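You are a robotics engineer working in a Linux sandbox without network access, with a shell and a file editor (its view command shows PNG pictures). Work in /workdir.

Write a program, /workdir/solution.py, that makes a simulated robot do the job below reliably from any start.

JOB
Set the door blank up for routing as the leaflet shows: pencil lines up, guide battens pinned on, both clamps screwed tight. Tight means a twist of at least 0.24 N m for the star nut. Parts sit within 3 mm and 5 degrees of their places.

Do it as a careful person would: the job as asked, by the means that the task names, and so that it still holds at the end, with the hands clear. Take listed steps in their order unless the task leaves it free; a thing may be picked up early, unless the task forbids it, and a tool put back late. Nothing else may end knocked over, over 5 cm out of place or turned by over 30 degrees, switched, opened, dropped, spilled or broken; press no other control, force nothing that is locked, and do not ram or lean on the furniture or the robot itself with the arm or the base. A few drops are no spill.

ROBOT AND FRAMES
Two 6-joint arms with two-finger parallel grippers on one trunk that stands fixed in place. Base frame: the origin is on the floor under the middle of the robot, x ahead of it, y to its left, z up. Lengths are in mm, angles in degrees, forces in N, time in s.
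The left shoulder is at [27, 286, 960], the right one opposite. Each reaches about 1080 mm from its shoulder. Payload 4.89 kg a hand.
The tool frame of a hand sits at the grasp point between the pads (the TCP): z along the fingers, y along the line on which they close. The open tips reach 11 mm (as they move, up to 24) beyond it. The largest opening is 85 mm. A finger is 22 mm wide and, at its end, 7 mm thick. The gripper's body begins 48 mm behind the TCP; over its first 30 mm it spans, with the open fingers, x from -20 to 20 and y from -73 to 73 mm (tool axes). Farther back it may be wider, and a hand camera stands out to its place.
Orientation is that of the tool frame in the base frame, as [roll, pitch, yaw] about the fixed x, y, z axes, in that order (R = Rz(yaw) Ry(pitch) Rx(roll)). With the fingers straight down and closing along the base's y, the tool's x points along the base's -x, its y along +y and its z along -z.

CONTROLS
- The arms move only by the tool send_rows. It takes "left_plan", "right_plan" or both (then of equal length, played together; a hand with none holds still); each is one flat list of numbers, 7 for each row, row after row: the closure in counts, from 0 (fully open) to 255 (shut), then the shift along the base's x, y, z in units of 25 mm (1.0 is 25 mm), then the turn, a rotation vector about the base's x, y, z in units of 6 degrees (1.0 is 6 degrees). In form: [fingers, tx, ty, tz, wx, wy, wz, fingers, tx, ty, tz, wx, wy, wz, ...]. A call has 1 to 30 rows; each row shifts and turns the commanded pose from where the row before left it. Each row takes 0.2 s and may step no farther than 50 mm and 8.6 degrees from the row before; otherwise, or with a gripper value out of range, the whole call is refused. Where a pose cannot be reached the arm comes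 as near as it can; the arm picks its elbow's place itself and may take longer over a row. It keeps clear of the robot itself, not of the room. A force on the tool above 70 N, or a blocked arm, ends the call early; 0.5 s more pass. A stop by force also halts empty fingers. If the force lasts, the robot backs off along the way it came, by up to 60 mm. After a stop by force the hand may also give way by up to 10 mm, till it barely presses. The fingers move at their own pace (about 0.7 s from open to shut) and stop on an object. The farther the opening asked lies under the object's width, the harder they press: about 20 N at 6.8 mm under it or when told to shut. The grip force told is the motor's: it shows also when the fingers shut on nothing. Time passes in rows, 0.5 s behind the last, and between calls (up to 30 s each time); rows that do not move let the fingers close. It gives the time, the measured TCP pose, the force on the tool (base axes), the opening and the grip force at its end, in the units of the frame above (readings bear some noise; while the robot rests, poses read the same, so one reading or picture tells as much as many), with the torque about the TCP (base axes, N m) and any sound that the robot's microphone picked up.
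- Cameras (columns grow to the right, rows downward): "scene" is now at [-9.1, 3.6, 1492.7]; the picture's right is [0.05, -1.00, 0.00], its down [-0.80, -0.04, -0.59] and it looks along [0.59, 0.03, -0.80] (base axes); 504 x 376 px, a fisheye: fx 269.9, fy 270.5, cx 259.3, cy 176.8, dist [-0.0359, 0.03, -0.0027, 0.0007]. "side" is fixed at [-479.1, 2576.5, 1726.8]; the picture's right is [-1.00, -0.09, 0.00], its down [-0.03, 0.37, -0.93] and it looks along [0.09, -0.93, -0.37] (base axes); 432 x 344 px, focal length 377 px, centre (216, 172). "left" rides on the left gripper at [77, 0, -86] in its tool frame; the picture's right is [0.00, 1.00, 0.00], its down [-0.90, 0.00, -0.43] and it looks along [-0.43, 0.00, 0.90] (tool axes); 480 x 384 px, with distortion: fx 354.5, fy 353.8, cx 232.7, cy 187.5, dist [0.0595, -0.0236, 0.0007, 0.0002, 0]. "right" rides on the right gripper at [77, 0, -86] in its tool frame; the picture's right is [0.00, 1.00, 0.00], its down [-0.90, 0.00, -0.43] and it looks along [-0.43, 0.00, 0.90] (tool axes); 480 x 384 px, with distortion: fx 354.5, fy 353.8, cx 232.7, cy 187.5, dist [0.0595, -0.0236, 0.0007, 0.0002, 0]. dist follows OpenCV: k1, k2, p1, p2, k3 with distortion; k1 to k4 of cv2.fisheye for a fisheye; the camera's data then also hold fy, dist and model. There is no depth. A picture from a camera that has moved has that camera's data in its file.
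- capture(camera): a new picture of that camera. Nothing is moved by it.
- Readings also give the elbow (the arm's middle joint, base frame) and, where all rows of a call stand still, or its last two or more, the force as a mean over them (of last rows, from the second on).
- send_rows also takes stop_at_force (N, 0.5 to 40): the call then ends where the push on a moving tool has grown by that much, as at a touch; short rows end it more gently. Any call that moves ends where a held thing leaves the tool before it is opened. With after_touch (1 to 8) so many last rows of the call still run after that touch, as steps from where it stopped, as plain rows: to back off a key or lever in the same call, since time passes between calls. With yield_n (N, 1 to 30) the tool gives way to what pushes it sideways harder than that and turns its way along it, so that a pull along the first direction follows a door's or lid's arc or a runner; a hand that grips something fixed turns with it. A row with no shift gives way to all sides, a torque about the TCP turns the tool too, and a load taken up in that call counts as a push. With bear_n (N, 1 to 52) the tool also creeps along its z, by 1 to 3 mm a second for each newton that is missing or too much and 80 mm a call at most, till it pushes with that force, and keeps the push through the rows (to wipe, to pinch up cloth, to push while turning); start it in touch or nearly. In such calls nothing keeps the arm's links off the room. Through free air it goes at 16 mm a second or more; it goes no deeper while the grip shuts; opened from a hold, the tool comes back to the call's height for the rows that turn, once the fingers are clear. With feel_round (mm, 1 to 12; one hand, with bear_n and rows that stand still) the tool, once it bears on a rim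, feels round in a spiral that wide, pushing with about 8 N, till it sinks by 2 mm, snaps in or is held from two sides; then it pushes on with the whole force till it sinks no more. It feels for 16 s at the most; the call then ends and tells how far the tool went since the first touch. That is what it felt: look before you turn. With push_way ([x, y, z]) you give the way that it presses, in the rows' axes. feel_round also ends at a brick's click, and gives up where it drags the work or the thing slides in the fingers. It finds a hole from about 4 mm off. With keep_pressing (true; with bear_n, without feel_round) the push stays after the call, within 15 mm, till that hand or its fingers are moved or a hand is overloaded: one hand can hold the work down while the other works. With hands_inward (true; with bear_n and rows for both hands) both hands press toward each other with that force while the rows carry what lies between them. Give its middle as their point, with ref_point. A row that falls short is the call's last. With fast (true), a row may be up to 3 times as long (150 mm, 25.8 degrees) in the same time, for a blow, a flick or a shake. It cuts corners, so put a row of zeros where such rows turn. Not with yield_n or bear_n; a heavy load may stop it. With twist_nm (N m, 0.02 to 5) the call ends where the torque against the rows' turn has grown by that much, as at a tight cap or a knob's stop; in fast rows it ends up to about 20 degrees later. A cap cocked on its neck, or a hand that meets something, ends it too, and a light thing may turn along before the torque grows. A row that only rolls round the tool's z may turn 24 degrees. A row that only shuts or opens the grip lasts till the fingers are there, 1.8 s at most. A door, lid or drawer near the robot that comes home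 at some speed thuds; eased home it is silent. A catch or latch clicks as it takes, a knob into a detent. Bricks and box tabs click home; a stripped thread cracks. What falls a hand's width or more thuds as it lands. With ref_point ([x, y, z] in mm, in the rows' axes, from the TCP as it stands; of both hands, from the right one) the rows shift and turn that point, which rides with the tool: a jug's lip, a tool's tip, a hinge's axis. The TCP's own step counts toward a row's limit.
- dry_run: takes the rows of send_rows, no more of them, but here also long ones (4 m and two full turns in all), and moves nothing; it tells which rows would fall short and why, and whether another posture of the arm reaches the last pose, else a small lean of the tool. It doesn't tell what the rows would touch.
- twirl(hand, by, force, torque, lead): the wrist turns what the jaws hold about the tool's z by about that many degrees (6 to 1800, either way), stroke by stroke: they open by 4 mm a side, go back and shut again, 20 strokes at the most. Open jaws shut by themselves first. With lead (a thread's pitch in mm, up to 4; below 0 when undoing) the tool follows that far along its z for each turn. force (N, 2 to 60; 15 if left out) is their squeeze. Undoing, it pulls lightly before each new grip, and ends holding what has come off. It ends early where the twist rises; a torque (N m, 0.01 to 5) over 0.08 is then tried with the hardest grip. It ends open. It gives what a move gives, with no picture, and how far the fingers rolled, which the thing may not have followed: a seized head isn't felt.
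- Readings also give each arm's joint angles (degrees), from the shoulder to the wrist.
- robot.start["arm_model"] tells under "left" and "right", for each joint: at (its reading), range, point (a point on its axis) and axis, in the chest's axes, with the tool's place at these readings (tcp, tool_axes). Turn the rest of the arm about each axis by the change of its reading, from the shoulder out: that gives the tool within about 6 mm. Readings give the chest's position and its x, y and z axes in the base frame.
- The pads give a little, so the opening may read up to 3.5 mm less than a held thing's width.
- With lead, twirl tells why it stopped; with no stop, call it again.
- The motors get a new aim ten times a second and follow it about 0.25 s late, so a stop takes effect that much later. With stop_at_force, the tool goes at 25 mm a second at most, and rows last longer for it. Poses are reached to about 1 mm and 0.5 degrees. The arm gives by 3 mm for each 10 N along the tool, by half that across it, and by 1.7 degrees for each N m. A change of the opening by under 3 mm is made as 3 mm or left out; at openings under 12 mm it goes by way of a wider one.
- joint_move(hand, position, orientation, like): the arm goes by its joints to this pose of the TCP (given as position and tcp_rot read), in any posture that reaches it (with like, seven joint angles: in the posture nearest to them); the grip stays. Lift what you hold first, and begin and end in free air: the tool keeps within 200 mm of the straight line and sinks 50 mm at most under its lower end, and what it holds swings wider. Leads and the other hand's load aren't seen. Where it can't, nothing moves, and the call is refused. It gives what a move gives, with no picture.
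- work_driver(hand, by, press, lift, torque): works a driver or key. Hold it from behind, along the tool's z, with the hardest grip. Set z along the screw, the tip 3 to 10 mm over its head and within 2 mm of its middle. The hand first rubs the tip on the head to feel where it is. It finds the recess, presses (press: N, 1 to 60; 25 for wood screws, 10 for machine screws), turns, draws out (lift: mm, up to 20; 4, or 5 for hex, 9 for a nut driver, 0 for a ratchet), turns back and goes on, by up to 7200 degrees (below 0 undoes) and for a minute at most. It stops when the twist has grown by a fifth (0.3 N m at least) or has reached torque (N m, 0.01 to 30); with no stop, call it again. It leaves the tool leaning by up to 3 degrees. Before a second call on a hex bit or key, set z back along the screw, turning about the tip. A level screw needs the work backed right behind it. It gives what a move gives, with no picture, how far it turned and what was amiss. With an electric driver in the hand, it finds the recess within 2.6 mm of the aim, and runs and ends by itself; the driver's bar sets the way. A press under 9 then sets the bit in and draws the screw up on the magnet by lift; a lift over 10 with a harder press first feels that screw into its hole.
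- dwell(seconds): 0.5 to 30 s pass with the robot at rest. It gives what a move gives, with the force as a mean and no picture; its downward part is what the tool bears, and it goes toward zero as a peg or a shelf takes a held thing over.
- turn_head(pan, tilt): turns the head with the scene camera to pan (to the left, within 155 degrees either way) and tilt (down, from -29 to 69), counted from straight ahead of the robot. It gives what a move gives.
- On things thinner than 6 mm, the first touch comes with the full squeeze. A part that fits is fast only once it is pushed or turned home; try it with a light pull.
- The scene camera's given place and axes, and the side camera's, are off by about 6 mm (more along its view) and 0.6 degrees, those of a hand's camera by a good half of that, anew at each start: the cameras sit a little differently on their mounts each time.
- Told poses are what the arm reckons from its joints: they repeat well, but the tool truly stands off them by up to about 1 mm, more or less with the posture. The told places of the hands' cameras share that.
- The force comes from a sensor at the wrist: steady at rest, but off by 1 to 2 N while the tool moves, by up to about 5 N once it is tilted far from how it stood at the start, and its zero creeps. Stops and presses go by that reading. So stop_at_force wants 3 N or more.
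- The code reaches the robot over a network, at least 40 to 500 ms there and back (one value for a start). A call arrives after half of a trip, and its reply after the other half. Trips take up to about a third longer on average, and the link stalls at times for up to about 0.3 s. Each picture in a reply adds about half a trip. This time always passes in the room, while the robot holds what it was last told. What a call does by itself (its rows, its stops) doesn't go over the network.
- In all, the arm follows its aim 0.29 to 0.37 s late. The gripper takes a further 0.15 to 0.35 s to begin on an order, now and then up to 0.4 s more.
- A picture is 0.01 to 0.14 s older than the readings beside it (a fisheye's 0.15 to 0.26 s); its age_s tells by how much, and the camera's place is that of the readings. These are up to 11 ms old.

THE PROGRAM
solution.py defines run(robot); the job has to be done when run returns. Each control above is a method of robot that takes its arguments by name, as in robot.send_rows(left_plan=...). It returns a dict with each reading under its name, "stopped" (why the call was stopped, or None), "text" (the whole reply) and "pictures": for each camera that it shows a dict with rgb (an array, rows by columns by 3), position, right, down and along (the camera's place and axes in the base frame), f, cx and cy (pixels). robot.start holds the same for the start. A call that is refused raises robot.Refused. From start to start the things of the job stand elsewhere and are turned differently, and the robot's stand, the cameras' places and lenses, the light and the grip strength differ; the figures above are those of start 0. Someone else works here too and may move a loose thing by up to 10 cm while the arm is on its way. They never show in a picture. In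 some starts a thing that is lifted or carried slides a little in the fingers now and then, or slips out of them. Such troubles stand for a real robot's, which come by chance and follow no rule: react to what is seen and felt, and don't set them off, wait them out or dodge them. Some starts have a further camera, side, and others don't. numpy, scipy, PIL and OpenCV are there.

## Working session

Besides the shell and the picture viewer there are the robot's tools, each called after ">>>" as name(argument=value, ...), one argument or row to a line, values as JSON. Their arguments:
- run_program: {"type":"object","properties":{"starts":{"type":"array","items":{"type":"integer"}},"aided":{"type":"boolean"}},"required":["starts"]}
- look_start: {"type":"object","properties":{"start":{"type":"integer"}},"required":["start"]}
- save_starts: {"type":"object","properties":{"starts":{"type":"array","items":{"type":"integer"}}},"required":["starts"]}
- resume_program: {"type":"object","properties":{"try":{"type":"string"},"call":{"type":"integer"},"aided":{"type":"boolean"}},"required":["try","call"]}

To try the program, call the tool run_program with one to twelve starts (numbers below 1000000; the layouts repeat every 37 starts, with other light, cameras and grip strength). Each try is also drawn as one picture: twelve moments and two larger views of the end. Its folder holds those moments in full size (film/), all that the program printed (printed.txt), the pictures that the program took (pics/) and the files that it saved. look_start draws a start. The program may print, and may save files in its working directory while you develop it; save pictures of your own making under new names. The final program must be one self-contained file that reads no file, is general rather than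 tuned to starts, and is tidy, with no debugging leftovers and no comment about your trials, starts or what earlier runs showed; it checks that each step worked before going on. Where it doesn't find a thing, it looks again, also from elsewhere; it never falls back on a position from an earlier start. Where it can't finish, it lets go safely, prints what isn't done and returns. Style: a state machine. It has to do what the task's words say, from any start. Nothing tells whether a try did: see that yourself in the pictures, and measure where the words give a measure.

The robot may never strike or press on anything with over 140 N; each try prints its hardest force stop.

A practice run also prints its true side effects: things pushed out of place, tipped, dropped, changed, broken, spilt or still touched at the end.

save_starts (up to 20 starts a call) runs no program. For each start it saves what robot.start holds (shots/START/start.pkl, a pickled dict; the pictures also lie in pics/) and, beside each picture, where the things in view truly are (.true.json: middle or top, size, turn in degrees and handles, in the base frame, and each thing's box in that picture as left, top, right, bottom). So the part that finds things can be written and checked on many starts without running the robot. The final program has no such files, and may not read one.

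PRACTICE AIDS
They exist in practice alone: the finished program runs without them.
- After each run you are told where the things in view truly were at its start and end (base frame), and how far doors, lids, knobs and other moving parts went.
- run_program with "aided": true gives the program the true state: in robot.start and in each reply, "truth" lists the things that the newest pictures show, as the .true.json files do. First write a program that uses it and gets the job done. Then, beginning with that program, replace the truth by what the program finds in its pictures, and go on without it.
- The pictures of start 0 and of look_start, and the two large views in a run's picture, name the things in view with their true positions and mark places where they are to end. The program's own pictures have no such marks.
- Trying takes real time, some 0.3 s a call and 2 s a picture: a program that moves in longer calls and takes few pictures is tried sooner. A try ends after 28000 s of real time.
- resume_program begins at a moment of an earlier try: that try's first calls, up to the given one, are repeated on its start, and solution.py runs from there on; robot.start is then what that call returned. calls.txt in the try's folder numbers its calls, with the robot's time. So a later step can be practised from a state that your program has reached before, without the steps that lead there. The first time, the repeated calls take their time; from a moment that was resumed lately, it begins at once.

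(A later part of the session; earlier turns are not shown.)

```bash
cd /workdir && ls -la src && wc -l src/* && cat build.sh && cat src/a_core.py src/b_arm.py
```

```text
total 144
drwxr-xr-x 2 agent agent  4096 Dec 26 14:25 .
drwxr-xr-x 9 agent agent  4096 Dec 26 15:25 ..
-rw-r--r-- 1 agent agent  6484 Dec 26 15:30 a_core.py
-rw-r--r-- 1 agent agent  1767 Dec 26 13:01 b_arm.py
-rw-r--r-- 1 agent agent 13419 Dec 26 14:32 c_view.py
-rw-r--r-- 1 agent agent  6380 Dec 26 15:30 d_parts.py
-rw-r--r-- 1 agent agent  7317 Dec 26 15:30 e_bench.py
-rw-r--r-- 1 agent agent 21428 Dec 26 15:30 f_find.py
-rw-r--r-- 1 agent agent 12106 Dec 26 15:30 g_plan.py
-rw-r--r-- 1 agent agent 23811 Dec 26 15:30 h_job.py
-rw-r--r-- 1 agent agent  3307 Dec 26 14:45 x_exp.py
-rw-r--r-- 1 agent agent 17179 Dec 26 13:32 y_resume.py
-rw-r--r-- 1 agent agent    71 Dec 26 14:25 z_survey.py
-rw-r--r-- 1 agent agent   696 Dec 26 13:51 z_try.py
   174 src/a_core.py
    50 src/b_arm.py
   249 src/c_view.py
   155 src/d_parts.py
   144 src/e_bench.py
   368 src/f_find.py
   232 src/g_plan.py
   492 src/h_job.py
    64 src/x_exp.py
     1 src/y_resume.py
     2 src/z_survey.py
    15 src/z_try.py
  1946 total
#!/bin/bash
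# usage: build.sh [extra files]
cat src/[a-w]_*.py "$@" > solution.py && python3 -m py_compile solution.py && wc -l solution.py
import itertools
from collections import Counter, defaultdict
from functools import cached_property, lru_cache

import cv2
import numpy as np
from scipy.spatial.transform import Rotation

# ---------------------------------------------------------------- geometry

HANDS = ("left", "right")
UP = np.array([0.0, 0.0, 1.0])


def turn(axis, degrees):
    """Rotation matrix about the x, y or z axis."""
    c, s = np.cos(np.radians(degrees)), np.sin(np.radians(degrees))
    i, j = {"x": (1, 2), "y": (2, 0), "z": (0, 1)}[axis]
    m = np.eye(3)
    m[i, i], m[i, j], m[j, i], m[j, j] = c, -s, s, c
    return m


def from_rotvec(degrees):
    return cv2.Rodrigues(np.radians(np.asarray(degrees, float)))[0]


def to_rotvec(matrix):
    return Rotation.from_matrix(matrix).as_rotvec(degrees=True)


def wrap(degrees, period=360.0):
    return (degrees + period / 2) % period - period / 2


def norm(v):
    return np.linalg.norm(v, axis=-1)


def unit(v):
    return v / norm(v)[..., None]


def cross(a, b):
    return np.array([a[1] * b[2] - a[2] * b[1], a[2] * b[0] - a[0] * b[2], a[0] * b[1] - a[1] * b[0]])


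class Pose:
    """A rigid transform: position p (mm) and rotation R."""

    def __init__(self, p=(0, 0, 0), R=None):
        self.p = np.array(p, float)
        self.R = np.eye(3) if R is None else np.array(R, float)

    def __mul__(self, other):
        return Pose(self.p + self.R @ other.p, self.R @ other.R)

    def __call__(self, points):
        return np.asarray(points, float) @ self.R.T + self.p

    def inv(self):
        return Pose(-self.R.T @ self.p, self.R.T)

    def local(self, points):
        return (np.asarray(points, float) - self.p) @ self.R

    def moved(self, shift):
        return Pose(self.p + shift, self.R)

    def raised(self, height):
        return self.moved(UP * height)

    def at_height(self, z):
        return self.raised(z - self.p[2])

    def nudged(self, change):
        """Shifted (mm) and turned (degrees) in its own axes."""
        return self * Pose(change[:3], from_rotvec(change[3:6]))

    @property
    def yaw(self):
        return float(np.degrees(np.arctan2(self.R[1, 0], self.R[0, 0])))

    @property
    def lean(self):
        return float(np.degrees(np.arccos(np.clip(self.R[2, 2], -1, 1))))

    def __repr__(self):
        return "(%.1f, %.1f, %.1f; yaw %.2f, lean %.2f)" % (*self.p, self.yaw, self.lean)


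def flat(x, y, z, yaw=0.0):
    return Pose((x, y, z), turn("z", yaw))


def box_skin(xs, ys, zs, spacing):
    """Points on the faces of a box."""
    axes = [np.linspace(a, b, max(2, int(np.ceil(abs(b - a) / spacing)) + 1)) for a, b in (xs, ys, zs)]
    points = np.stack(np.meshgrid(*axes, indexing="ij"), -1).reshape(-1, 3)
    return points[((points == points[0]) | (points == points[-1])).any(1)]


# ---------------------------------------------------------------- the robot's build

DOWN = np.diag([-1.0, 1.0, -1.0])
MOUNT = Pose((77, 0, -86.4), turn("y", -25.5) @ turn("z", 90))
SHOULDERS = {"left": np.array([60.0, 420.0, 960.0]), "right": np.array([60.0, -420.0, 960.0])}
ROLL_LIMIT = 170.0
LINK_RADIUS = 70.0


def hand_pose(point, yaw=0.0, tilt=0.0, skew=0.0):
    """Fingers down, turned by yaw, leaning away from the camera by tilt and along the closing line by skew."""
    return Pose(point, turn("z", yaw) @ turn("y", -tilt) @ turn("x", skew) @ DOWN)


def stance(tool):
    """Yaw, tilt and skew of a tool pose."""
    return Rotation.from_matrix(tool.R @ DOWN).as_euler("ZYX", degrees=True) * [1, -1, 1]


def tip_reach(opening):
    """How far the fingertips stand beyond the TCP at an opening."""
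    return np.sqrt(57.5 ** 2 - (opening / 2 - 5.7) ** 2) - 32.8


def posture(hand, tool):
    """Inverse kinematics: reach to spare (mm), wrist roll (degrees) and the places of the wrist's joints."""
    side = 1.0 if hand == "left" else -1.0
    base, z = SHOULDERS[hand], tool.R[:, 2]
    wrist = tool.p - 242.0 * z
    w = wrist - base
    heading = np.arctan2(w[1], w[0]) + side * np.arcsin(min(1.0, 134.0 / np.hypot(w[0], w[1])))
    inward = side * np.array([np.sin(heading), -np.cos(heading), 0.0])
    link = side * unit(cross(inward, z))
    knuckle = wrist - 100.0 * link
    fore = knuckle - 127.0 * inward
    roll = np.degrees(np.arctan2(link @ tool.R[:, 1], -link @ tool.R[:, 0]))
    return 817.0 - norm(fore - base), -roll, np.array([fore, knuckle, wrist])


@lru_cache(maxsize=None)
def hand_skin(opening):
    """Points on the fingers and on the rest of the hand, in the tool's frame."""
    tip, y = tip_reach(opening), opening / 2
    finger = np.vstack([box_skin((-11, 11), (y, y + 7.5), (tip - 7, tip), 2.5),
                        box_skin((-11, 11), (y, y + 13.5), (tip - 38, tip - 6), 4.0)])
    links = np.vstack([box_skin((-15, 15), (y, y + 28), (tip - 50, tip - 39), 9.0),
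                       box_skin((-17, 17), (y, min(y + 40, 75)), (tip - 70, tip - 50), 12.0),
                       box_skin((-19, 19), (0, 75), (-92, tip - 70), 14.0)])
    body = np.vstack([box_skin((-20, 20), (-25, 25), (-70, -48), 14.0), box_skin((-36, 36), (-36, 36), (-200, -100), 18.0),
                      box_skin((62, 100), (-13, 13), (-114, -82), 13.0), box_skin((-57, -35), (-16, 16), (-120, -80), 14.0)])
    return np.vstack([finger, finger * [1, -1, 1]]), np.vstack([links, links * [1, -1, 1], body])


def finger_pieces(opening):
    """Convex pieces that enclose the finger on the tool's +y side."""
    tip, y = tip_reach(opening), opening / 2
    profile = ((0, 11, 0, 7.5), (5, 11, 0, 8), (7, 11, 0, 13.5), (35, 11, 0, 14), (42, 15, 0, 30), (56, 19, -0.4 * y, 38),
               (80, 20, -0.7 * y, 52))
    rims = [[(x, y + side, tip - up) for x in (-half, half) for side in (inner, outer)]
            for up, half, inner, outer in profile]
    return [np.array(a + b) for a, b in zip(rims, rims[1:])]


def sweep(hand, start, goal, step, turn_step=7.5):
    """Poses on the straight way from start to goal, easing in and out, turning the way that the wrist allows."""
    a, b = stance(start), stance(goal)
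    change = b - a
    roll_change = posture(hand, goal)[1] - posture(hand, start)[1]
    change[0] = wrap(change[0] - roll_change) + roll_change
    rows = max(norm(goal.p - start.p) / step, np.abs(change).sum() / turn_step)
    weights = np.r_[0.5, np.ones(int(np.ceil(rows - 1))), 0.5] if rows > 0.5 else np.ones(1)
    return [hand_pose(start.p + t * (goal.p - start.p), *(a + t * change)) for t in np.cumsum(weights) / weights.sum()]


class Arm:
    """One arm with its latest readings; turns waypoints into rows."""

    def __init__(self, robot, hand):
        self.robot, self.hand = robot, hand
        self.reply = robot.start
        self.asked = self.opening
        self.mount = MOUNT

    @property
    def pose(self):
        angles = self.reply[self.hand + "_tcp_rot"]
        return Pose(self.reply[self.hand + "_position"], Rotation.from_euler("xyz", angles, degrees=True).as_matrix())

    @property
    def opening(self):
        return self.reply[self.hand + "_gripper_width"]

    @property
    def force(self):
        return np.array(self.reply[self.hand + "_contact_force"], float)

    def send(self, poses, **options):
        """Play one row for each pose; tells whether all of them ran."""
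        counts = float(np.clip((85.0 - self.asked) * 3.0, 0, 255))
        last = self.pose
        for first in range(0, len(poses), 30):
            plan = []
            for pose in poses[first:first + 30]:
                plan += [counts, *(pose.p - last.p) / 25.0, *to_rotvec(pose.R @ last.R.T) / 6.0]
                last = pose
            self.reply = self.robot.send_rows(**{self.hand + "_plan": [float(v) for v in plan]}, **options)
            if self.reply["stopped"]:
                return False
        return True

    def go(self, *waypoints, step=40.0, **options):
        poses = []
        for start, goal in zip((self.pose,) + waypoints, waypoints):
            poses += sweep(self.hand, start, goal, step)
        return self.send(poses + poses[-1:], **options)

    def grip(self, opening):
        self.asked = opening
        self.send([self.pose] * 2)

    def look(self):
        return View(self.robot.capture(camera=self.hand)["pictures"][self.hand], self)
```

```bash
cd /workdir && cat src/h_job.py
```

```text
# ---------------------------------------------------------------- the job

USUAL_TABLE_HEIGHT = 740.0
PARKED = {"left": hand_pose((480, 420, 1120)), "right": hand_pose((500, -300, 1120))}
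SURVEY = {"right": ((700, -440), (930, -440), (930, -150), (700, -150)),
          "left": ((700, 440), (930, 440), (930, 150), (700, 150))}
CAUGHT = {STRIP: 6.0, DOOR: 8.0, LONG: 7.0, SHORT: 4.5, PIN: 8.0, BAR: 5.0, NUT: 8.0}
PRESS_DOWN = [0.0, 0.0, -1.0]
ASTRAY = {STRIP: 5.0, DOOR: 5.0, LONG: 5.0, SHORT: 4.5, PIN: 3.5, BAR: 5.0, NUT: 2.8}
TRIES_PER_PART = 30
PITCH, TIGHTENING_TORQUE = 1.25, 0.35


def misfit(kind, pose, place):
    """How far a part stands aside from a place, and how far over it, at the most."""
    points = np.array([(0, 0, -10), (0, 0, 14)]) if kind in (PIN, NUT) else kind.skin[kind.skin[:, 2] == 0]
    misses = [place.local(variant(points)) - points for variant in variants(kind, pose)]
    return min((norm(miss[:, :2]).max(), miss[:, 2].max()) for miss in misses)


class Setback(Exception):
    """A step has failed; the job goes on from a fresh plan."""


class Job:
    """A state machine: each state is a method that returns the next one."""

    def __init__(self, robot):
        self.robot = robot
        self.arms = {hand: Arm(robot, hand) for hand in HANDS}
        self.arm = self.arms["right"]
        fore = posture("right", self.arm.pose)[2][:, 1].min()
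        self.bench = Bench(USUAL_TABLE_HEIGHT, fore - LINK_RADIUS - 1)
        self.jigs = {}
        self.move = self.held = None
        self.tight = False
        self.tries, self.trouble = 0, None

    def run(self, state):
        while state:
            note(state.__name__)
            try:
                state = state()
            except (Setback, self.robot.Refused) as why:
                note("SETBACK", why)
                self.tries, self.trouble = self.tries + 1, why
                state = self.recover
            if self.tries > TRIES_PER_PART and state not in (self.finish, None):
                state = self.give_up

    # -------- moving and looking

    def use(self, hand):
        """Makes this the working arm, after parking the other."""
        for other in self.arms.values():
            if other.hand != hand and norm(other.pose.p - PARKED[other.hand].p) > 20:
                self.arm = other
                self.travel(PARKED[other.hand])
        self.arm = self.arms[hand]
        self.bench.jig = self.jigs.get(hand, self.bench.jig)

    def travel(self, goal, opening=None):
        """Takes the working hand, with what it holds, to the goal by a free way; tells whether there was one."""
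        arm, carrying = self.arm, self.held is not None
        relief = Relief(self.bench, [self.move.thing] if carrying else ())
        load = [self.held(self.move.thing.kind.skin)] if carrying else ()
        way = relief.route(arm.hand, arm.pose, goal, max(arm.opening, opening or 0), load)
        if way is None:
            note("no way", arm.pose, goal)
            return False
        arm.asked = arm.asked if opening is None else opening
        if not arm.go(*way, step=32.0 if carrying else 48.0):
            raise Setback("the %s arm was stopped on its way: %s" % (arm.hand, arm.reply["stopped"]))
        if carrying:
            self.keep_hold()
        return True

    def withdraw(self):
        """Raises the hand until it could open wide."""
        arm, relief = self.arm, Relief(self.bench)
        way = [arm.pose]
        while len(way) < 8 and (len(way) < 3 or relief.gap(way[-1](np.vstack(hand_skin(85))), 8) < 12):
            way.append(way[-1].raised(20))
        arm.go(way[2], drawn_in(arm.hand, way[-1]))

    def look_at(self, target, distance, **choice):
        """A view of the target by the working hand, as a list: empty where it finds no place to look from."""
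        for tool in itertools.islice(vantages(self.arm.hand, Relief(self.bench), np.array(target, float), distance, **choice), 6):
            if self.travel(tool, 85.0):
                return [self.arm.look()]
        return []

    def look_round(self, target, distance):
        """Two views of the target from places apart."""
        yaw, aside = 0.5 * stance(self.arm.pose)[0], 0.2 * distance * turn("z", 135 + 70 * self.tries)[:, 0]
        return [view for side in SIGNS for view in self.look_at(target + side * aside, distance, yaw=yaw)]

    def scan(self):
        """Views of the whole table, from a little elsewhere after each setback."""
        views, shift = [], 45 * turn("z", 100 * self.tries)[:, 0] * bool(self.tries)
        for hand in ("right", "left"):
            self.use(hand)
            for x, y in SURVEY[hand]:
                views += self.look_at(shift + (x, y, self.bench.table), 400.0)
        return views

    # -------- getting to know the bench

    def find_wall(self):
        """The table's right edge tells how far the right arm may go."""
        self.use("right")
        views = self.look_at((780, -520, self.bench.table), 480.0)
        edge = views and table_edge(views, self.bench.table, 1)
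        if edge:
            self.bench.wall = min(self.bench.wall, edge - 10)
        return self.survey

    def survey(self):
        """Finds the jig, learns from it how each hand's camera sits, and maps the table."""
        bench, views, jigs = self.bench, self.scan(), {}
        bench.jig = find_jig(views, bench.table)
        if bench.jig is None:
            raise Setback("the jig was not found")
        for hand, side in (("left", 1), ("right", -1)):
            self.use(hand)
            own = [view for view in views if view.hand == hand]
            for yaw in (70, 0, -75):
                own += self.look_at(bench.jig((-20, side * 50, 15)), 300.0, yaw=side * yaw, yaws=(0, 10, -10))
            self.arm.mount, jigs[hand], support = calibrate(own, bench.jig)
            note(hand, self.arm.mount.p - MOUNT.p, jigs[hand], support)
            if support < 0.7:
                raise Setback("the jig's edges don't match in the %s hand's pictures" % hand)
        bench.jig, bench.table = jigs["right"], np.mean([jig.p[2] for jig in jigs.values()]) - BOARD
        wall, bench.front = (table_edge(views, bench.table, axis) for axis in (1, 0))
        if wall is None or bench.front is None:
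            raise Setback("the table's edges were not found")
        bench.wall, self.jigs = wall - 15, jigs
        self.take_stock(views)
        return self.choose

    def take_stock(self, views):
        for kinds in (FLAT_KINDS, (PIN,)):
            find_things(views, self.bench, kinds)
            map_clutter(views, self.bench)
        note(self.bench.table, self.bench.wall, self.bench.front, len(self.bench.things))

    def search(self):
        """Looks over the whole table again."""
        views, kind = self.scan(), self.next_seat()[0]
        refresh(views, self.bench)
        self.take_stock(views)
        if not self.bench.loose(kind):
            self.tries += 6
            raise Setback("a %s was not found" % kind.name)
        return self.choose

    # -------- taking a part

    def next_seat(self, kinds=ORDER):
        filled = [thing.seat for thing in self.bench.things]
        return next(((kind, seat) for kind in kinds for seat in kind.seats if seat not in filled), (None, None))

    def plan(self, things):
        kind = things[0].kind
        self.move = best_move(self.bench, things, self.next_seat([kind])[1], aside=kind is not self.next_seat()[0])
        if self.move is None:
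            self.bench.things = [thing for thing in self.bench.things if thing not in things]
            raise Setback("no grip was found for a " + kind.name)

    def choose(self):
        self.move, self.tight, self.tries = None, False, self.tries + 1
        kind, seat = self.next_seat()
        if kind is None:
            return self.finish
        things = self.bench.in_the_way(kind, seat)[:1] or self.bench.loose(kind)
        if not things:
            return self.search
        self.plan(things)
        note(self.move.hand, self.move.thing, stance(self.move.tool), "cost %.1f" % self.move.cost, self.move.seat)
        return self.approach

    def approach(self):
        """Looks at the thing from above, and once more from just over the grip, as it may have been moved."""
        bench, thing = self.bench, self.move.thing
        self.use(self.move.hand)
        views = self.look_at(thing.pose.p, 170.0 + 0.55 * thing.kind.size[0], yaw=stance(self.move.tool)[0] * 0.6)
        if views and thing in refresh(views, bench, thing):
            return self.choose if sum(t.kind is thing.kind for t in bench.things) == thing.kind.count else self.check
        self.plan([thing])
        move = self.move
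        self.use(move.hand)
        if not self.travel(move.tool.raised(HOVER), move.opening):
            raise Setback("there was no way to the " + thing.kind.name)
        before = move.tool
        if not refit(thing, [self.arm.look()], bench) or norm(move.tool.p - before.p) > 3:
            raise Setback("the %s has moved" % thing.kind.name)
        note(thing, move.tool.p - before.p, stance(move.tool), move.opening)
        return self.grasp if move.grip.width else self.shove

    def shove(self):
        """Sets the shut fingertips down behind the thing and pushes it along."""
        move, arm = self.move, self.arm
        arm.go(move.tool.raised(20))
        arm.go(move.tool, step=5.0, stop_at_force=4.0)
        note("at", off(arm.pose, move.tool), arm.force)
        if arm.pose.p[2] > move.tool.p[2] + 1.5:
            raise Setback("the fingers did not get behind the " + move.thing.kind.name)
        start, (shift, _) = arm.pose, move.shoved(move.distance + Shove.GAP)
        went = arm.go(move.tool.moved(shift), step=5.0, stop_at_force=10.0)
        note("shoved", move.grip.family[1], move.grip.steer, move.distance, went, norm(arm.pose.p - start.p), arm.force)
        move.thing.pose = move.shoved(max(0.0, norm(arm.pose.p - start.p) - Shove.GAP))[1]
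        self.bench.failed_grips[move.grip.family] += 1
        arm.go(arm.pose.moved(-3 * unit(shift)))
        self.withdraw()
        return self.choose

    def holding(self):
        width = self.move.grip.width
        return max(1.5, width - 4) < self.arm.opening < width + 4

    def keep_hold(self):
        if not self.holding():
            raise Setback("the %s slipped out" % self.move.thing.kind.name)

    def grasp(self):
        move, arm = self.move, self.arm
        arm.go(move.tool.raised(24))
        if arm.go(move.tool, step=8.0, stop_at_force=5.0) or arm.pose.p[2] < move.tool.p[2] + 1.0:
            note("at", off(arm.pose, move.tool))
            miss = move.tool.local(arm.pose.p) * [1, 0, 1]
            arm.grip(max(0.0, move.grip.width - 10))
            note("width", arm.opening, arm.force)
            if self.holding():
                self.held = move.grip.pose.inv().moved(-miss)
                arm.go(arm.pose.raised(HOVER - 12), step=12.0)
                if move.thing.kind is DOOR and not self.bench.loose(REST):
                    self.bench.things.append(Thing(REST, move.thing.pose.at_height(self.bench.table)))
                self.keep_hold()
                return self.lay_down if move.seat is None else self.carry
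            arm.grip(move.opening)
        raise Setback("the grip on the %s missed" % move.thing.kind.name)

    def lay_down(self):
        """Lays the held thing on the place planned for it, else on any free one."""
        move, arm, bench = self.move, self.arm, self.bench
        relief, kind = Relief(bench, [move.thing]), move.thing.kind
        places = [move.target] * (move.seat is None) + [v for p in itertools.islice(free_places(relief, kind), 40) for v in variants(kind, p)]
        for hold, place in itertools.product((self.held.inv(), move.grip.pose), places):
            goal = resting(bench, place * hold, move.grip)
            cost, opening = hold_cost(relief, arm.hand, goal, move.grip)
            if cost < 6 and self.travel(goal.raised(20)):
                arm.go(goal.raised(0.3), step=4.0, stop_at_force=4.0)
                move.thing.pose, self.held = place, None
                arm.grip(opening)
                self.withdraw()
                return self.choose
        raise Setback("there was no place to lay the %s down" % kind.name)

    # -------- putting a part into its seat

    def feel_load(self, view):
        """Measures how the thing sits between the pads."""
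        thing, known = self.move.thing, view.tool * self.held
        pose, support = fit_in_hand(thing.kind, view, known, self.bench.models([thing]))
        note("in hand", off(pose, known), "%.2f" % support)
        if support > 0.55:
            self.held = view.tool.inv() * pose

    def over_seat(self, inward, height, offset=(0, 0)):
        """The tool's pose that has the held part at a point of its way into the seat."""
        move = self.move
        toward = -np.sign(move.seat.p) * ((0, 1, 0) if move.thing.kind is SHORT else (1, 0, 0))
        return self.bench.jig * move.target.moved(inward * toward + (*offset, height)) * self.held.inv()

    def carry(self):
        kind = self.move.thing.kind
        if kind is not PIN:
            self.feel_load(self.arm.look())
        inward, height = WAYS_IN[kind][0]
        if not self.travel(self.over_seat(inward, height + 4)):
            raise Setback("there was no way to the seat of the " + kind.name)
        return self.insert if kind is PIN else self.seat

    def sight_seat(self):
        """Measures the held part and the jig afresh from where the hand hovers."""
        move, arm, bench = self.move, self.arm, self.bench
        view = arm.look()
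        self.feel_load(view)
        others = bench.models([move.thing])[1:] + [(move.thing.kind.shape, view.tool * self.held)]
        jig, support = fit_pose(JIG.shape, self.jigs[arm.hand], [view], (0.4, 0.4, 0.3, 0, 0, 0.1), others, 4.0)
        note("jig", off(jig, self.jigs[arm.hand]), "%.2f" % support)
        bench.jig = jig if support > 0.6 else self.jigs[arm.hand]
        relief, last = Relief(bench, [move.thing]), self.over_seat(*WAYS_IN[move.thing.kind][-1])
        if not relief.reaches(arm.hand, last, 0.0) or not relief.room(last.raised(1.5), move.grip.width):
            raise Setback("the %s has slid too far in the fingers" % move.thing.kind.name)

    def feel_about(self, middle, radius):
        """Bears lightly on a part that has caught and circles round the middle, so that it drops in."""
        z, rows = self.arm.pose.p[2], []
        for i in range(24):
            size, angle = radius * min(1.0, (i + 2) / 14, (23 - i) / 3), i * np.pi / 3.5
            swing = turn("z", 0.3 * size * np.sin(1.7 * angle))
            rows.append(Pose((*(middle.p[:2] + size * np.array([np.cos(angle), np.sin(angle)])), z), swing @ middle.R))
        self.arm.send(rows, bear_n=5.0, push_way=PRESS_DOWN)

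    def lower(self, inward, height):
        """Takes the held part to the next point of its way in; tells whether it got there."""
        arm, goal = self.arm, self.over_seat(inward, height)
        if arm.pose.p[2] < goal.p[2] + 1.5:
            return arm.go(goal, step=3.0)
        for radius in (1.2, 2.2, None):
            went = arm.go(goal, step=2.0, stop_at_force=4.5)
            note("   ", height, went, off(arm.pose, goal), arm.force)
            self.keep_hold()
            if arm.pose.p[2] < goal.p[2] + 1.2:
                return True
            if radius is None or self.move.thing.kind is NUT:
                return False
            self.feel_about(goal, radius)
            note("felt", arm.reply["stopped"], off(arm.pose, goal), arm.force)

    def is_down(self):
        """Whether all of the held part has come down to where it is to be let go."""
        self.keep_hold()
        move, view = self.move, self.arm.look()
        self.feel_load(view)
        kind = move.thing.kind
        place = (self.bench.jig * move.target).raised(WAYS_IN[kind][-1][1])
        miss = place.local(view.tool(self.held(kind.skin))) - kind.skin
        note("miss", miss.min(0), miss.max(0))
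        return miss[:, 2].max() < CAUGHT[kind]

    def seat(self):
        kind, arm = self.move.thing.kind, self.arm
        (inward, height), *way = WAYS_IN[kind]
        for _ in range(3):
            self.sight_seat()
            arm.go(self.over_seat(inward, height - 2), step=6.0)
            if all(self.lower(*point) for point in way) and kind is SHORT:
                self.feel_about(self.over_seat(0.3, 0), 1.1)
            if self.is_down():
                return self.release
            note("CAUGHT")
            arm.go(arm.pose.at_height(self.over_seat(inward, height + 4).p[2]), self.over_seat(inward, height + 4), step=12.0)
            self.keep_hold()
        raise Setback("the %s would not go into its seat" % kind.name)

    def insert(self):
        """Tries the pin's tip in its hole, then a little nearer and farther as the camera sees it."""
        arm = self.arm
        ahead = self.bench.jig.R.T @ unit(arm.pose.R[:, 2] * [1, 1, 0])
        for shift in (0, -2.5, 2.5, -5, 5):
            self.sight_seat()
            over, entered, deep = (self.over_seat(0, height, shift * ahead[:2]) for height in (28, 21, 11))
            arm.go(over, step=4.0)
            went = arm.go(entered, step=1.0, stop_at_force=3.5) and arm.go(deep, step=2.0, stop_at_force=6.0)
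            note(shift, went, off(arm.pose, deep), arm.force)
            if self.is_down():
                return self.release
            note("CAUGHT")
            arm.go(arm.pose.at_height(over.p[2] + 7), step=8.0)
            self.keep_hold()
        raise Setback("a pin would not go into its hole")

    def release(self):
        move = self.move
        move.thing.pose, self.held = self.bench.jig * move.target, None
        self.arm.grip(move.release)
        self.withdraw()
        return {PIN: self.push_home, NUT: self.screw}.get(move.thing.kind, self.check)

    def push_home(self):
        """Presses on the pin's head with the lower corner of the shut fingertips."""
        move, arm = self.move, self.arm
        place = self.bench.jig * move.target
        home = Pose(place((0, 0, 14)), (place * move.grip.pose).R) * Pose((-11, 0, -tip_reach(0)))
        if not self.travel(home.raised(34), 0.0):
            raise Setback("there was no way to the pin's head")
        arm.go(home.raised(18))
        went = arm.go(home.raised(-4), step=2.0, stop_at_force=10.0)
        note("pushed", went, arm.pose.p - home.p, arm.force)
        if arm.pose.p[2] > home.p[2] + 1.0:
            arm.send([arm.pose] * 10, bear_n=25.0, push_way=PRESS_DOWN)
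            note("pushed harder", arm.pose.p - home.p, arm.force)
        self.withdraw()
        return self.check

    def screw(self):
        """Twirls the nut down its stud until the twist rises; one that has bound too high is first undone a little."""
        move, arm = self.move, self.arm
        home = self.bench.jig * move.target * move.grip.pose
        if not self.travel(home.raised(HOVER), move.release):
            raise Setback("there was no way to the nut")
        arm.go(home.raised(24))
        for _ in range(6):
            arm.go(home.raised(np.clip(arm.pose.p[2] - home.p[2], 0, 7)), step=4.0, stop_at_force=5.0)
            by, lead = (-720, -PITCH) if self.tight else (1800, PITCH)
            arm.reply = self.robot.twirl(hand=arm.hand, by=by, force=15, torque=TIGHTENING_TORQUE, lead=lead)
            arm.asked = arm.opening
            note(arm.reply["stopped"], arm.pose.p - home.p)
            self.tight = by > 0 and "twist" in (arm.reply["stopped"] or "")
            if self.tight:
                break
        arm.grip(move.release)
        self.withdraw()
        return self.check

    def fit_in_seat(self, thing, seat, views):
        """The best fit of a part about a seat, with how far it stands aside from that and over it."""
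        bench, kind = self.bench, thing.kind
        others = bench.models([thing])
        jig, _ = fit_pose(JIG.shape, self.jigs[self.arm.hand], views, (0.6, 0.6, 0.4, 0, 0, 0.1), others[1:] + [thing.model], 4.0)
        starts = itertools.product((0, 7, 13) if kind in (PIN, NUT) else (0,), (0, 15, 30, 45) if kind is NUT else (0,))
        spread = (2, 2, 2, 1, 1, 8) if kind is NUT else (2, 2, 2, 0.7, 1.5, 1)
        fits = [fit_pose(kind.shape, jig * seat * flat(0, 0, z, yaw), views, spread, others) for z, yaw in starts]
        return (*max(fits, key=lambda fit: fit[1]), jig * seat)

    def check(self):
        """Looks where the part has come to rest: in its seat, part way in, or somewhere about."""
        move, bench, thing, kind = self.move, self.bench, self.move.thing, self.move.thing.kind
        bench.things = [t for t in bench.things if t is not thing]
        pose, support, near = None, 0.0, thing.pose.at_height(min(thing.pose.p[2], bench.table + 60))
        by_seat = move.seat and norm(near.p[:2] - (bench.jig * move.seat).p[:2]) < 60
        for distance in (200.0 + 0.5 * kind.size[0], 320.0 + 0.4 * kind.size[0], 480.0):
            bench.things.append(thing)
            views = self.look_round(near.p, distance)
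            bench.things.remove(thing)
            if by_seat:
                pose, support, place = self.fit_in_seat(thing, move.seat, views)
                note("CHECK", kind.name, off(pose, place), "%.2f" % support)
            if support < 0.85 and views:
                other = locate(kind, views, bench, near, 100.0)
                note("LOCATED", other[0], "%.2f" % other[1])
                pose, support = max((pose, support), other, key=lambda fit: fit[1])
            if support > (0.5 if kind is PIN else 0.65):
                break
        else:
            raise Setback("the %s was not found again" % kind.name)
        thing.pose = pose
        bench.things.append(thing)
        aside, over = misfit(kind, pose, place) if by_seat else (np.inf, np.inf)
        if aside < 3 and over < ASTRAY[kind] and (self.tight or kind is not NUT):
            thing.pose, thing.seat, self.tries = pose if kind is NUT else place, move.seat, 0
            bench.failed_grips.clear()
        elif aside < 3 and (kind is NUT or kind is PIN and bench.failed_grips[move.grip.family] < 2):
            self.tries += 5
            bench.failed_grips[move.grip.family] += 1
            return self.screw if kind is NUT else self.push_home
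        return self.choose

    # -------- setbacks and the end

    def recover(self):
        if not self.jigs:
            self.tries += 6
            return self.survey
        if self.move:
            self.bench.failed_grips[self.move.grip.family] += 1
        if self.held is not None and self.holding():
            return self.lay_down
        fell, self.held = self.held and self.arm.pose * self.held, None
        self.withdraw()
        if fell:
            note("FELL", fell)
            self.move.thing.pose = fell
        return self.check if fell else self.choose

    def give_up(self):
        """Sets down whatever is held where the hand is."""
        print("Gave up:", self.trouble)
        arm, held, self.held, self.tries = self.arm, self.held, None, 0
        if held is not None:
            arm.go(arm.pose.at_height(self.bench.table), step=4.0, stop_at_force=4.0)
            arm.grip(self.move.opening)
        self.withdraw()
        return self.finish

    def finish(self):
        self.use("left")
        self.use("right")
        for kind in ORDER:
            missing = len(kind.seats) - sum(t.kind is kind and t.seat is not None for t in self.bench.things)
            if missing:
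                print("Not done: %d x %s" % (missing, kind.name))
        return None


def run(robot):
    job = Job(robot)
    job.run(job.find_wall)
```

```bash
cd /workdir && cat src/g_plan.py
```

```text
# ---------------------------------------------------------------- choosing grips

HOVER = 42.0
ROOM_COST = {8: 0.0, 4: 0.3, 2: 1.5, 1: 4.0, 0: np.inf}

# The way into a seat, as (shift toward the jig's middle, height) of the part; the last is where it is let go.
WAYS_IN = {STRIP: ((2.5, 48), (2.5, 14), (0, 14), (0, 0)),
           DOOR: ((0, 29), (0, 0)),
           LONG: ((2.5, 17), (2.5, 0.5), (-1.4, 0.5)),
           SHORT: ((-2.0, 14), (-2.0, 6), (0.5, 6), (0.5, 0)),
           PIN: ((0, 31), (0, 11)),
           BAR: ((0, 34), (0, 0)),
           NUT: ((0, 22), (0, 10))}


class Grip:
    """A way to hold a thing, given by the point between the fingertips as the thing lies; some suit its seat too."""

    def __init__(self, kind, x, y, low, angles, width, cost, seats, slack=((18, 0), (11, 0.3), (6, 1.5))):
        yaw, tilt, skew = angles
        self.slack = ((8, 0.3),) if skew else slack
        rise = 11 * abs(np.sin(np.radians(tilt))) + (width / 2 + 11.5) * abs(np.sin(np.radians(skew)))
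        tool = hand_pose((x, y, low + rise), yaw, tilt, skew)
        self.pose = kind.lying.inv() * tool.moved(-tip_reach(width) * tool.R[:, 2])
        self.width, self.seats = width, seats
        self.cost, self.family = cost + abs(skew) * 0.4, self


class Shove:
    """A way to push a lying thing along with the shut fingertips, from behind a point of one of its faces."""

    GAP = 4.5
    width, slack = 0, ((0, 0),)

    def __init__(self, kind, point, inward, steer, aside, yaw, tilt):
        way, across, _ = turn("z", inward + steer).T
        tool = hand_pose((0, 0, 0), inward + steer + yaw, tilt)
        skin = tool(hand_skin(0)[0])
        lowest = skin[skin[:, 2] < skin[:, 2].min() + 0.1].mean(0)
        lead = ((skin - lowest) @ way)[skin[:, 2] - lowest[2] < kind.size[2] - point[2]].max()
        self.pose = kind.lying.inv() * tool.moved(point - lowest - (lead + self.GAP + abs(steer) / 10) * way + aside * across)
        self.way, self.steer = kind.lying.R.T @ way, steer
        self.swing = kind.lying.inv() * flat(*point, steer) * flat(*point).inv() * kind.lying
        self.cost, self.family = (tilt / 35) ** 2 + abs(aside) / 4 + abs(steer) / 15, (kind, inward)


@lru_cache(maxsize=None)
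def grips(kind):
    """All grips for a kind, the best first."""
    length, width, _ = kind.size
    tilts = [(tilt, (tilt / 18) ** 2) for tilt in (0, 8, 15, 22, 30, 38, 45, -8, -15, -22, -30, -40)]
    if kind is DOOR:
        found = [Grip(kind, 0, 0, 2.0, (90, tilt, skew), 28, cost, True, ((14.5, 0),))
                 for tilt, cost in tilts if abs(tilt) < 25 for skew in (0,)]
    elif kind is NUT:
        found = [Grip(kind, 0, 0, max(2.0, 7 - abs(tilt) / 5), (0, tilt, 0), 34.8, cost, tilt == 0) for tilt, cost in tilts]
    elif kind is PIN:
        found = [Grip(kind, 7 - 11 * np.cos(np.radians(tilt)), 0, 0.3, (0, tilt, 0), 14, abs(tilt + 45) / 10, True)
                 for tilt in (-45, -38, -52)]
        found += [Grip(kind, x, 0, 1.5, (yaw, tilt, 0), 14 if x > -10 else 6, cost + extra, False)
                  for x, extra in ((7, 0), (12, 1), (2, 1), (16, 1.8), (-2, 1.8), (-14, 2), (-20, 2.5), (-26, 3.5))
                  for yaw in (0, 180) for tilt, cost in tilts if abs(tilt) < 25]
        found += [Grip(kind, -6, y, 1.5, (yaw, tilt, 0), 40, cost + 3 + abs(y) / 4, False)
                  for y in (0, 4, -4) for yaw in (90, -90) for tilt, cost in tilts if abs(tilt) < 25]
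        found += [Grip(kind, x, 0, low, (yaw, tilt * np.cos(np.radians(yaw)), 0), 14, 2 + x / 5, False)
                  for x, low in ((3, -4), (6, -4), (3, 0), (6, 0)) for yaw in (0, 180) for tilt in (-65, -85)]
    else:
        least = {STRIP: 0, LONG: 38, SHORT: 5, BAR: 0}[kind]
        offsets = np.arange(least % 12 - (length / 2 + 2) // 12 * 12, length / 2 + 3, 12)
        found = [Grip(kind, -offset, 0, 1.8, (0, tilt, skew), width, cost + (abs(offset) / (length / 4)) ** 2,
                      skew == 0 and -25 < tilt < 35 and least - 1 < offset < least + 38 and offset < length / 2 - 12)
                 for offset in offsets if abs(offset) < length / 2 + 3 for tilt, cost in tilts for skew in (0, 7, -7, 13, -13)]
    return sorted(found, key=lambda grip: grip.cost)


@lru_cache(maxsize=None)
def shoves(kind):
    """All shoves for a kind, the best first. A pin rolls sideways, so it is pushed on its head's top or hooked under it."""
    length, width, _ = kind.size
    if kind is PIN:
        faces = [((14, 0, 1.5), 180, steer) for steer in (0, 18, -18, 35, -35)] + [((0, 0, 10), 0, steer) for steer in (0, 15, -15)]
    else:
        faces = [((-length / 2, 0, 1.8), 0, 0), ((0, -width / 2, 1.8), 90, 0)]
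    stances = [(yaw, sign * tilt) for yaw, signs in ((0, (-1,)), (180, (1,)), (90, SIGNS), (-90, SIGNS))
               for sign in signs for tilt in (0, 15, 30, 45) if tilt or sign == signs[0]]
    found = [Shove(kind, np.array(point), inward, steer, aside, yaw, tilt) for point, inward, steer in faces
             for aside in (0, 3, -3, 6, -6, 8, -8) for yaw, tilt in stances]
    return sorted(found, key=lambda shove: shove.cost)


def variants(kind, pose):
    """The poses that look the same."""
    return [pose * flat(0, 0, 0, yaw) for yaw in range(0, 360, 20 if kind is PIN and pose.lean < 50 else kind.period)]


def hold_cost(relief, hand, tool, grip, hover=HOVER):
    """How tight the tool pose is for the open hand (infinite if it won't do), and the best opening for it."""
    if not (relief.reaches(hand, tool) and relief.reaches(hand, tool.raised(hover))):
        return np.inf, None
    reach, roll, _ = posture(hand, tool)
    strain = max(0.0, 12 - reach) / 12 + (roll / 200) ** 2 + max(0.0, 130 - tool.lean) / 5
    return min((strain + cost + ROOM_COST[relief.room(tool, grip.width + slack)], grip.width + slack)
               for slack, cost in grip.slack)


class Move:
    """One thing taken by one hand to its seat or, with no seat, carried or pushed to a free place on the table."""

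    def __init__(self, cost, hand, thing, source, grip, opening):
        self.cost, self.hand, self.thing, self.grip = cost, hand, thing, grip
        self.opening = self.release = opening
        self.twist = thing.pose.inv() * source
        self.target = self.seat = self.distance = None

    @property
    def source(self):
        return self.thing.pose * self.twist

    @property
    def tool(self):
        return self.source * self.grip.pose

    def shoved(self, distance):
        """The shift of a shove that goes so far, and the thing's pose after it."""
        shift = distance * unit(self.source.R @ self.grip.way * [1, 1, 0])
        return shift, (self.source * self.grip.swing).moved(shift)


def picks(relief, thing, options, leeway=1.0):
    """Ways to get at the thing with these grips, from the best to those that cost so much more."""
    found, bound = [], np.inf
    for grip in options:
        if grip.cost > bound:
            break
        for hand, source in itertools.product(HANDS, variants(thing.kind, thing.pose)):
            cost, opening = hold_cost(relief, hand, source * grip.pose, grip)
            cost += grip.cost + 1.5 * relief.bench.failed_grips[grip.family]
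            if np.isfinite(cost):
                found.append(Move(cost, hand, thing, source, grip, opening))
                bound = min(bound, cost + leeway)
    return sorted((move for move in found if move.cost <= bound), key=lambda move: move.cost)


def seating_move(relief, thing, seat):
    """The best way to take the thing straight to its seat; the target is given in the jig's frame."""
    kind, moves = thing.kind, []
    top, low = WAYS_IN[kind][0][1], WAYS_IN[kind][-1][1]
    for move in picks(relief, thing, [grip for grip in grips(kind) if grip.seats], np.inf):
        if moves and move.cost > min(other.cost for other in moves):
            break
        ends = [(*hold_cost(relief, move.hand, (relief.bench.jig * target).raised(low) * move.grip.pose, move.grip, top - low + 10),
                 target) for target in variants(kind, seat)]
        cost, move.release, move.target = min(ends, key=lambda end: end[0])
        move.cost, move.seat = move.cost + cost, seat
        moves += [move] * bool(np.isfinite(cost))
    return min(moves, key=lambda move: move.cost, default=None)


def free_places(relief, kind):
    """Poses on the open table before the jig with room round the thing, those near the middle first."""
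    bench = relief.bench
    skin = box_skin(*zip(kind.skin.min(0) - 12, kind.skin.max(0) + 12), 12.0)
    middle = (bench.front + bench.jig.p[0] - JIG.size[0] / 2) / 2
    spots = itertools.product((0, 20, -20), range(-360, 361, 40), range(0, 360 if kind is PIN else 180, 45))
    for dx, dy, yaw in sorted(spots, key=lambda s: abs(s[0]) * 3 + abs(s[1]) + 30 * (s[2] % 90 > 0)):
        pose = flat(middle + dx, bench.jig.p[1] + dy, bench.table, yaw) * kind.lying
        footprint = pose(skin) * [1, 1, 0] + UP * (bench.table + 1)
        if footprint[:, 0].min() > bench.front + 10 and relief.gap(footprint, 8) > 0:
            yield pose


def staging_move(relief, thing, seat):
    """A way to lay the thing down where it can be taken to its seat from."""
    kind, bench, plans = thing.kind, relief.bench, []
    starts = picks(relief, thing, grips(kind))[:4]
    for place in free_places(relief, kind) if starts else ():
        options = [(move.cost + hold_cost(relief, move.hand, resting(bench, target * move.grip.pose, move.grip), move.grip)[0],
                    move, target)
                   for move in starts for target in variants(kind, place)]
        cost, move, target = min(options, key=lambda option: option[0])
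        onward = np.isfinite(cost) and seating_move(relief, Thing(kind, place), seat)
        if onward:
            plans.append((cost + onward.cost + 0.05 * len(plans), move, target))
        if len(plans) == 5:
            break
    if not plans:
        return None
    cost, move, move.target = min(plans, key=lambda plan: plan[0])
    move.cost = cost + 2
    return move


def resting(bench, tool, grip):
    """The tool's pose, raised if the fingers would stand in the table."""
    return tool.raised(max(0.0, bench.table + 0.6 - tool(hand_skin(round(grip.width))[0])[:, 2].min()))


def shoving_move(relief, thing):
    """A way to push the thing to where the fingers get round it."""
    kind, groups, plans = thing.kind, defaultdict(list), []
    core = SHANK + 12 * UP if kind is PIN else box_skin(*zip(3 - kind.size[:2] / 2, kind.size[:2] / 2 - 3), (2, 2), 6.0)
    for move in picks(relief, thing, shoves(kind), np.inf):
        groups[tuple(move.shoved(100)[0].round())].append(move)
    for able in groups.values():
        for distance in range(10, 181, 10):
            shift, pose = able[0].shoved(distance)
            able = [m for m in able[:12] if np.isfinite(hold_cost(relief, m.hand, m.tool.moved(shift), m.grip)[0])]
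            if not able or relief.gap(pose(core), 1) < 0 or pose(core)[:, 0].min() < relief.bench.front + 20:
                break
            onward = distance % 20 == 0 and picks(relief, Thing(kind, pose), grips(kind), 0.0)
            if onward:
                plans.append((able[0].cost + onward[0].cost + distance / 80, able[0], distance))
            if onward and onward[0].cost < 0.7:
                break
    if not plans:
        return None
    cost, move, move.distance = min(plans, key=lambda plan: plan[0])
    move.cost = cost + 5
    return move


def best_move(bench, things, seat, aside=False):
    """The best move toward filling the seat with one of these things, or toward setting one aside."""
    reliefs = [(Relief(bench, [thing]), thing) for thing in things]
    moves = [] if aside else [seating_move(*pair, seat) for pair in reliefs]
    if all(move is None or move.cost > 6 for move in moves):
        moves += [staging_move(*pair, seat) for pair in reliefs]
    if all(move is None or move.cost > 7 for move in moves):
        moves += [shoving_move(*pair) for pair in reliefs]
    return min(filter(None, moves), key=lambda move: move.cost, default=None)
```

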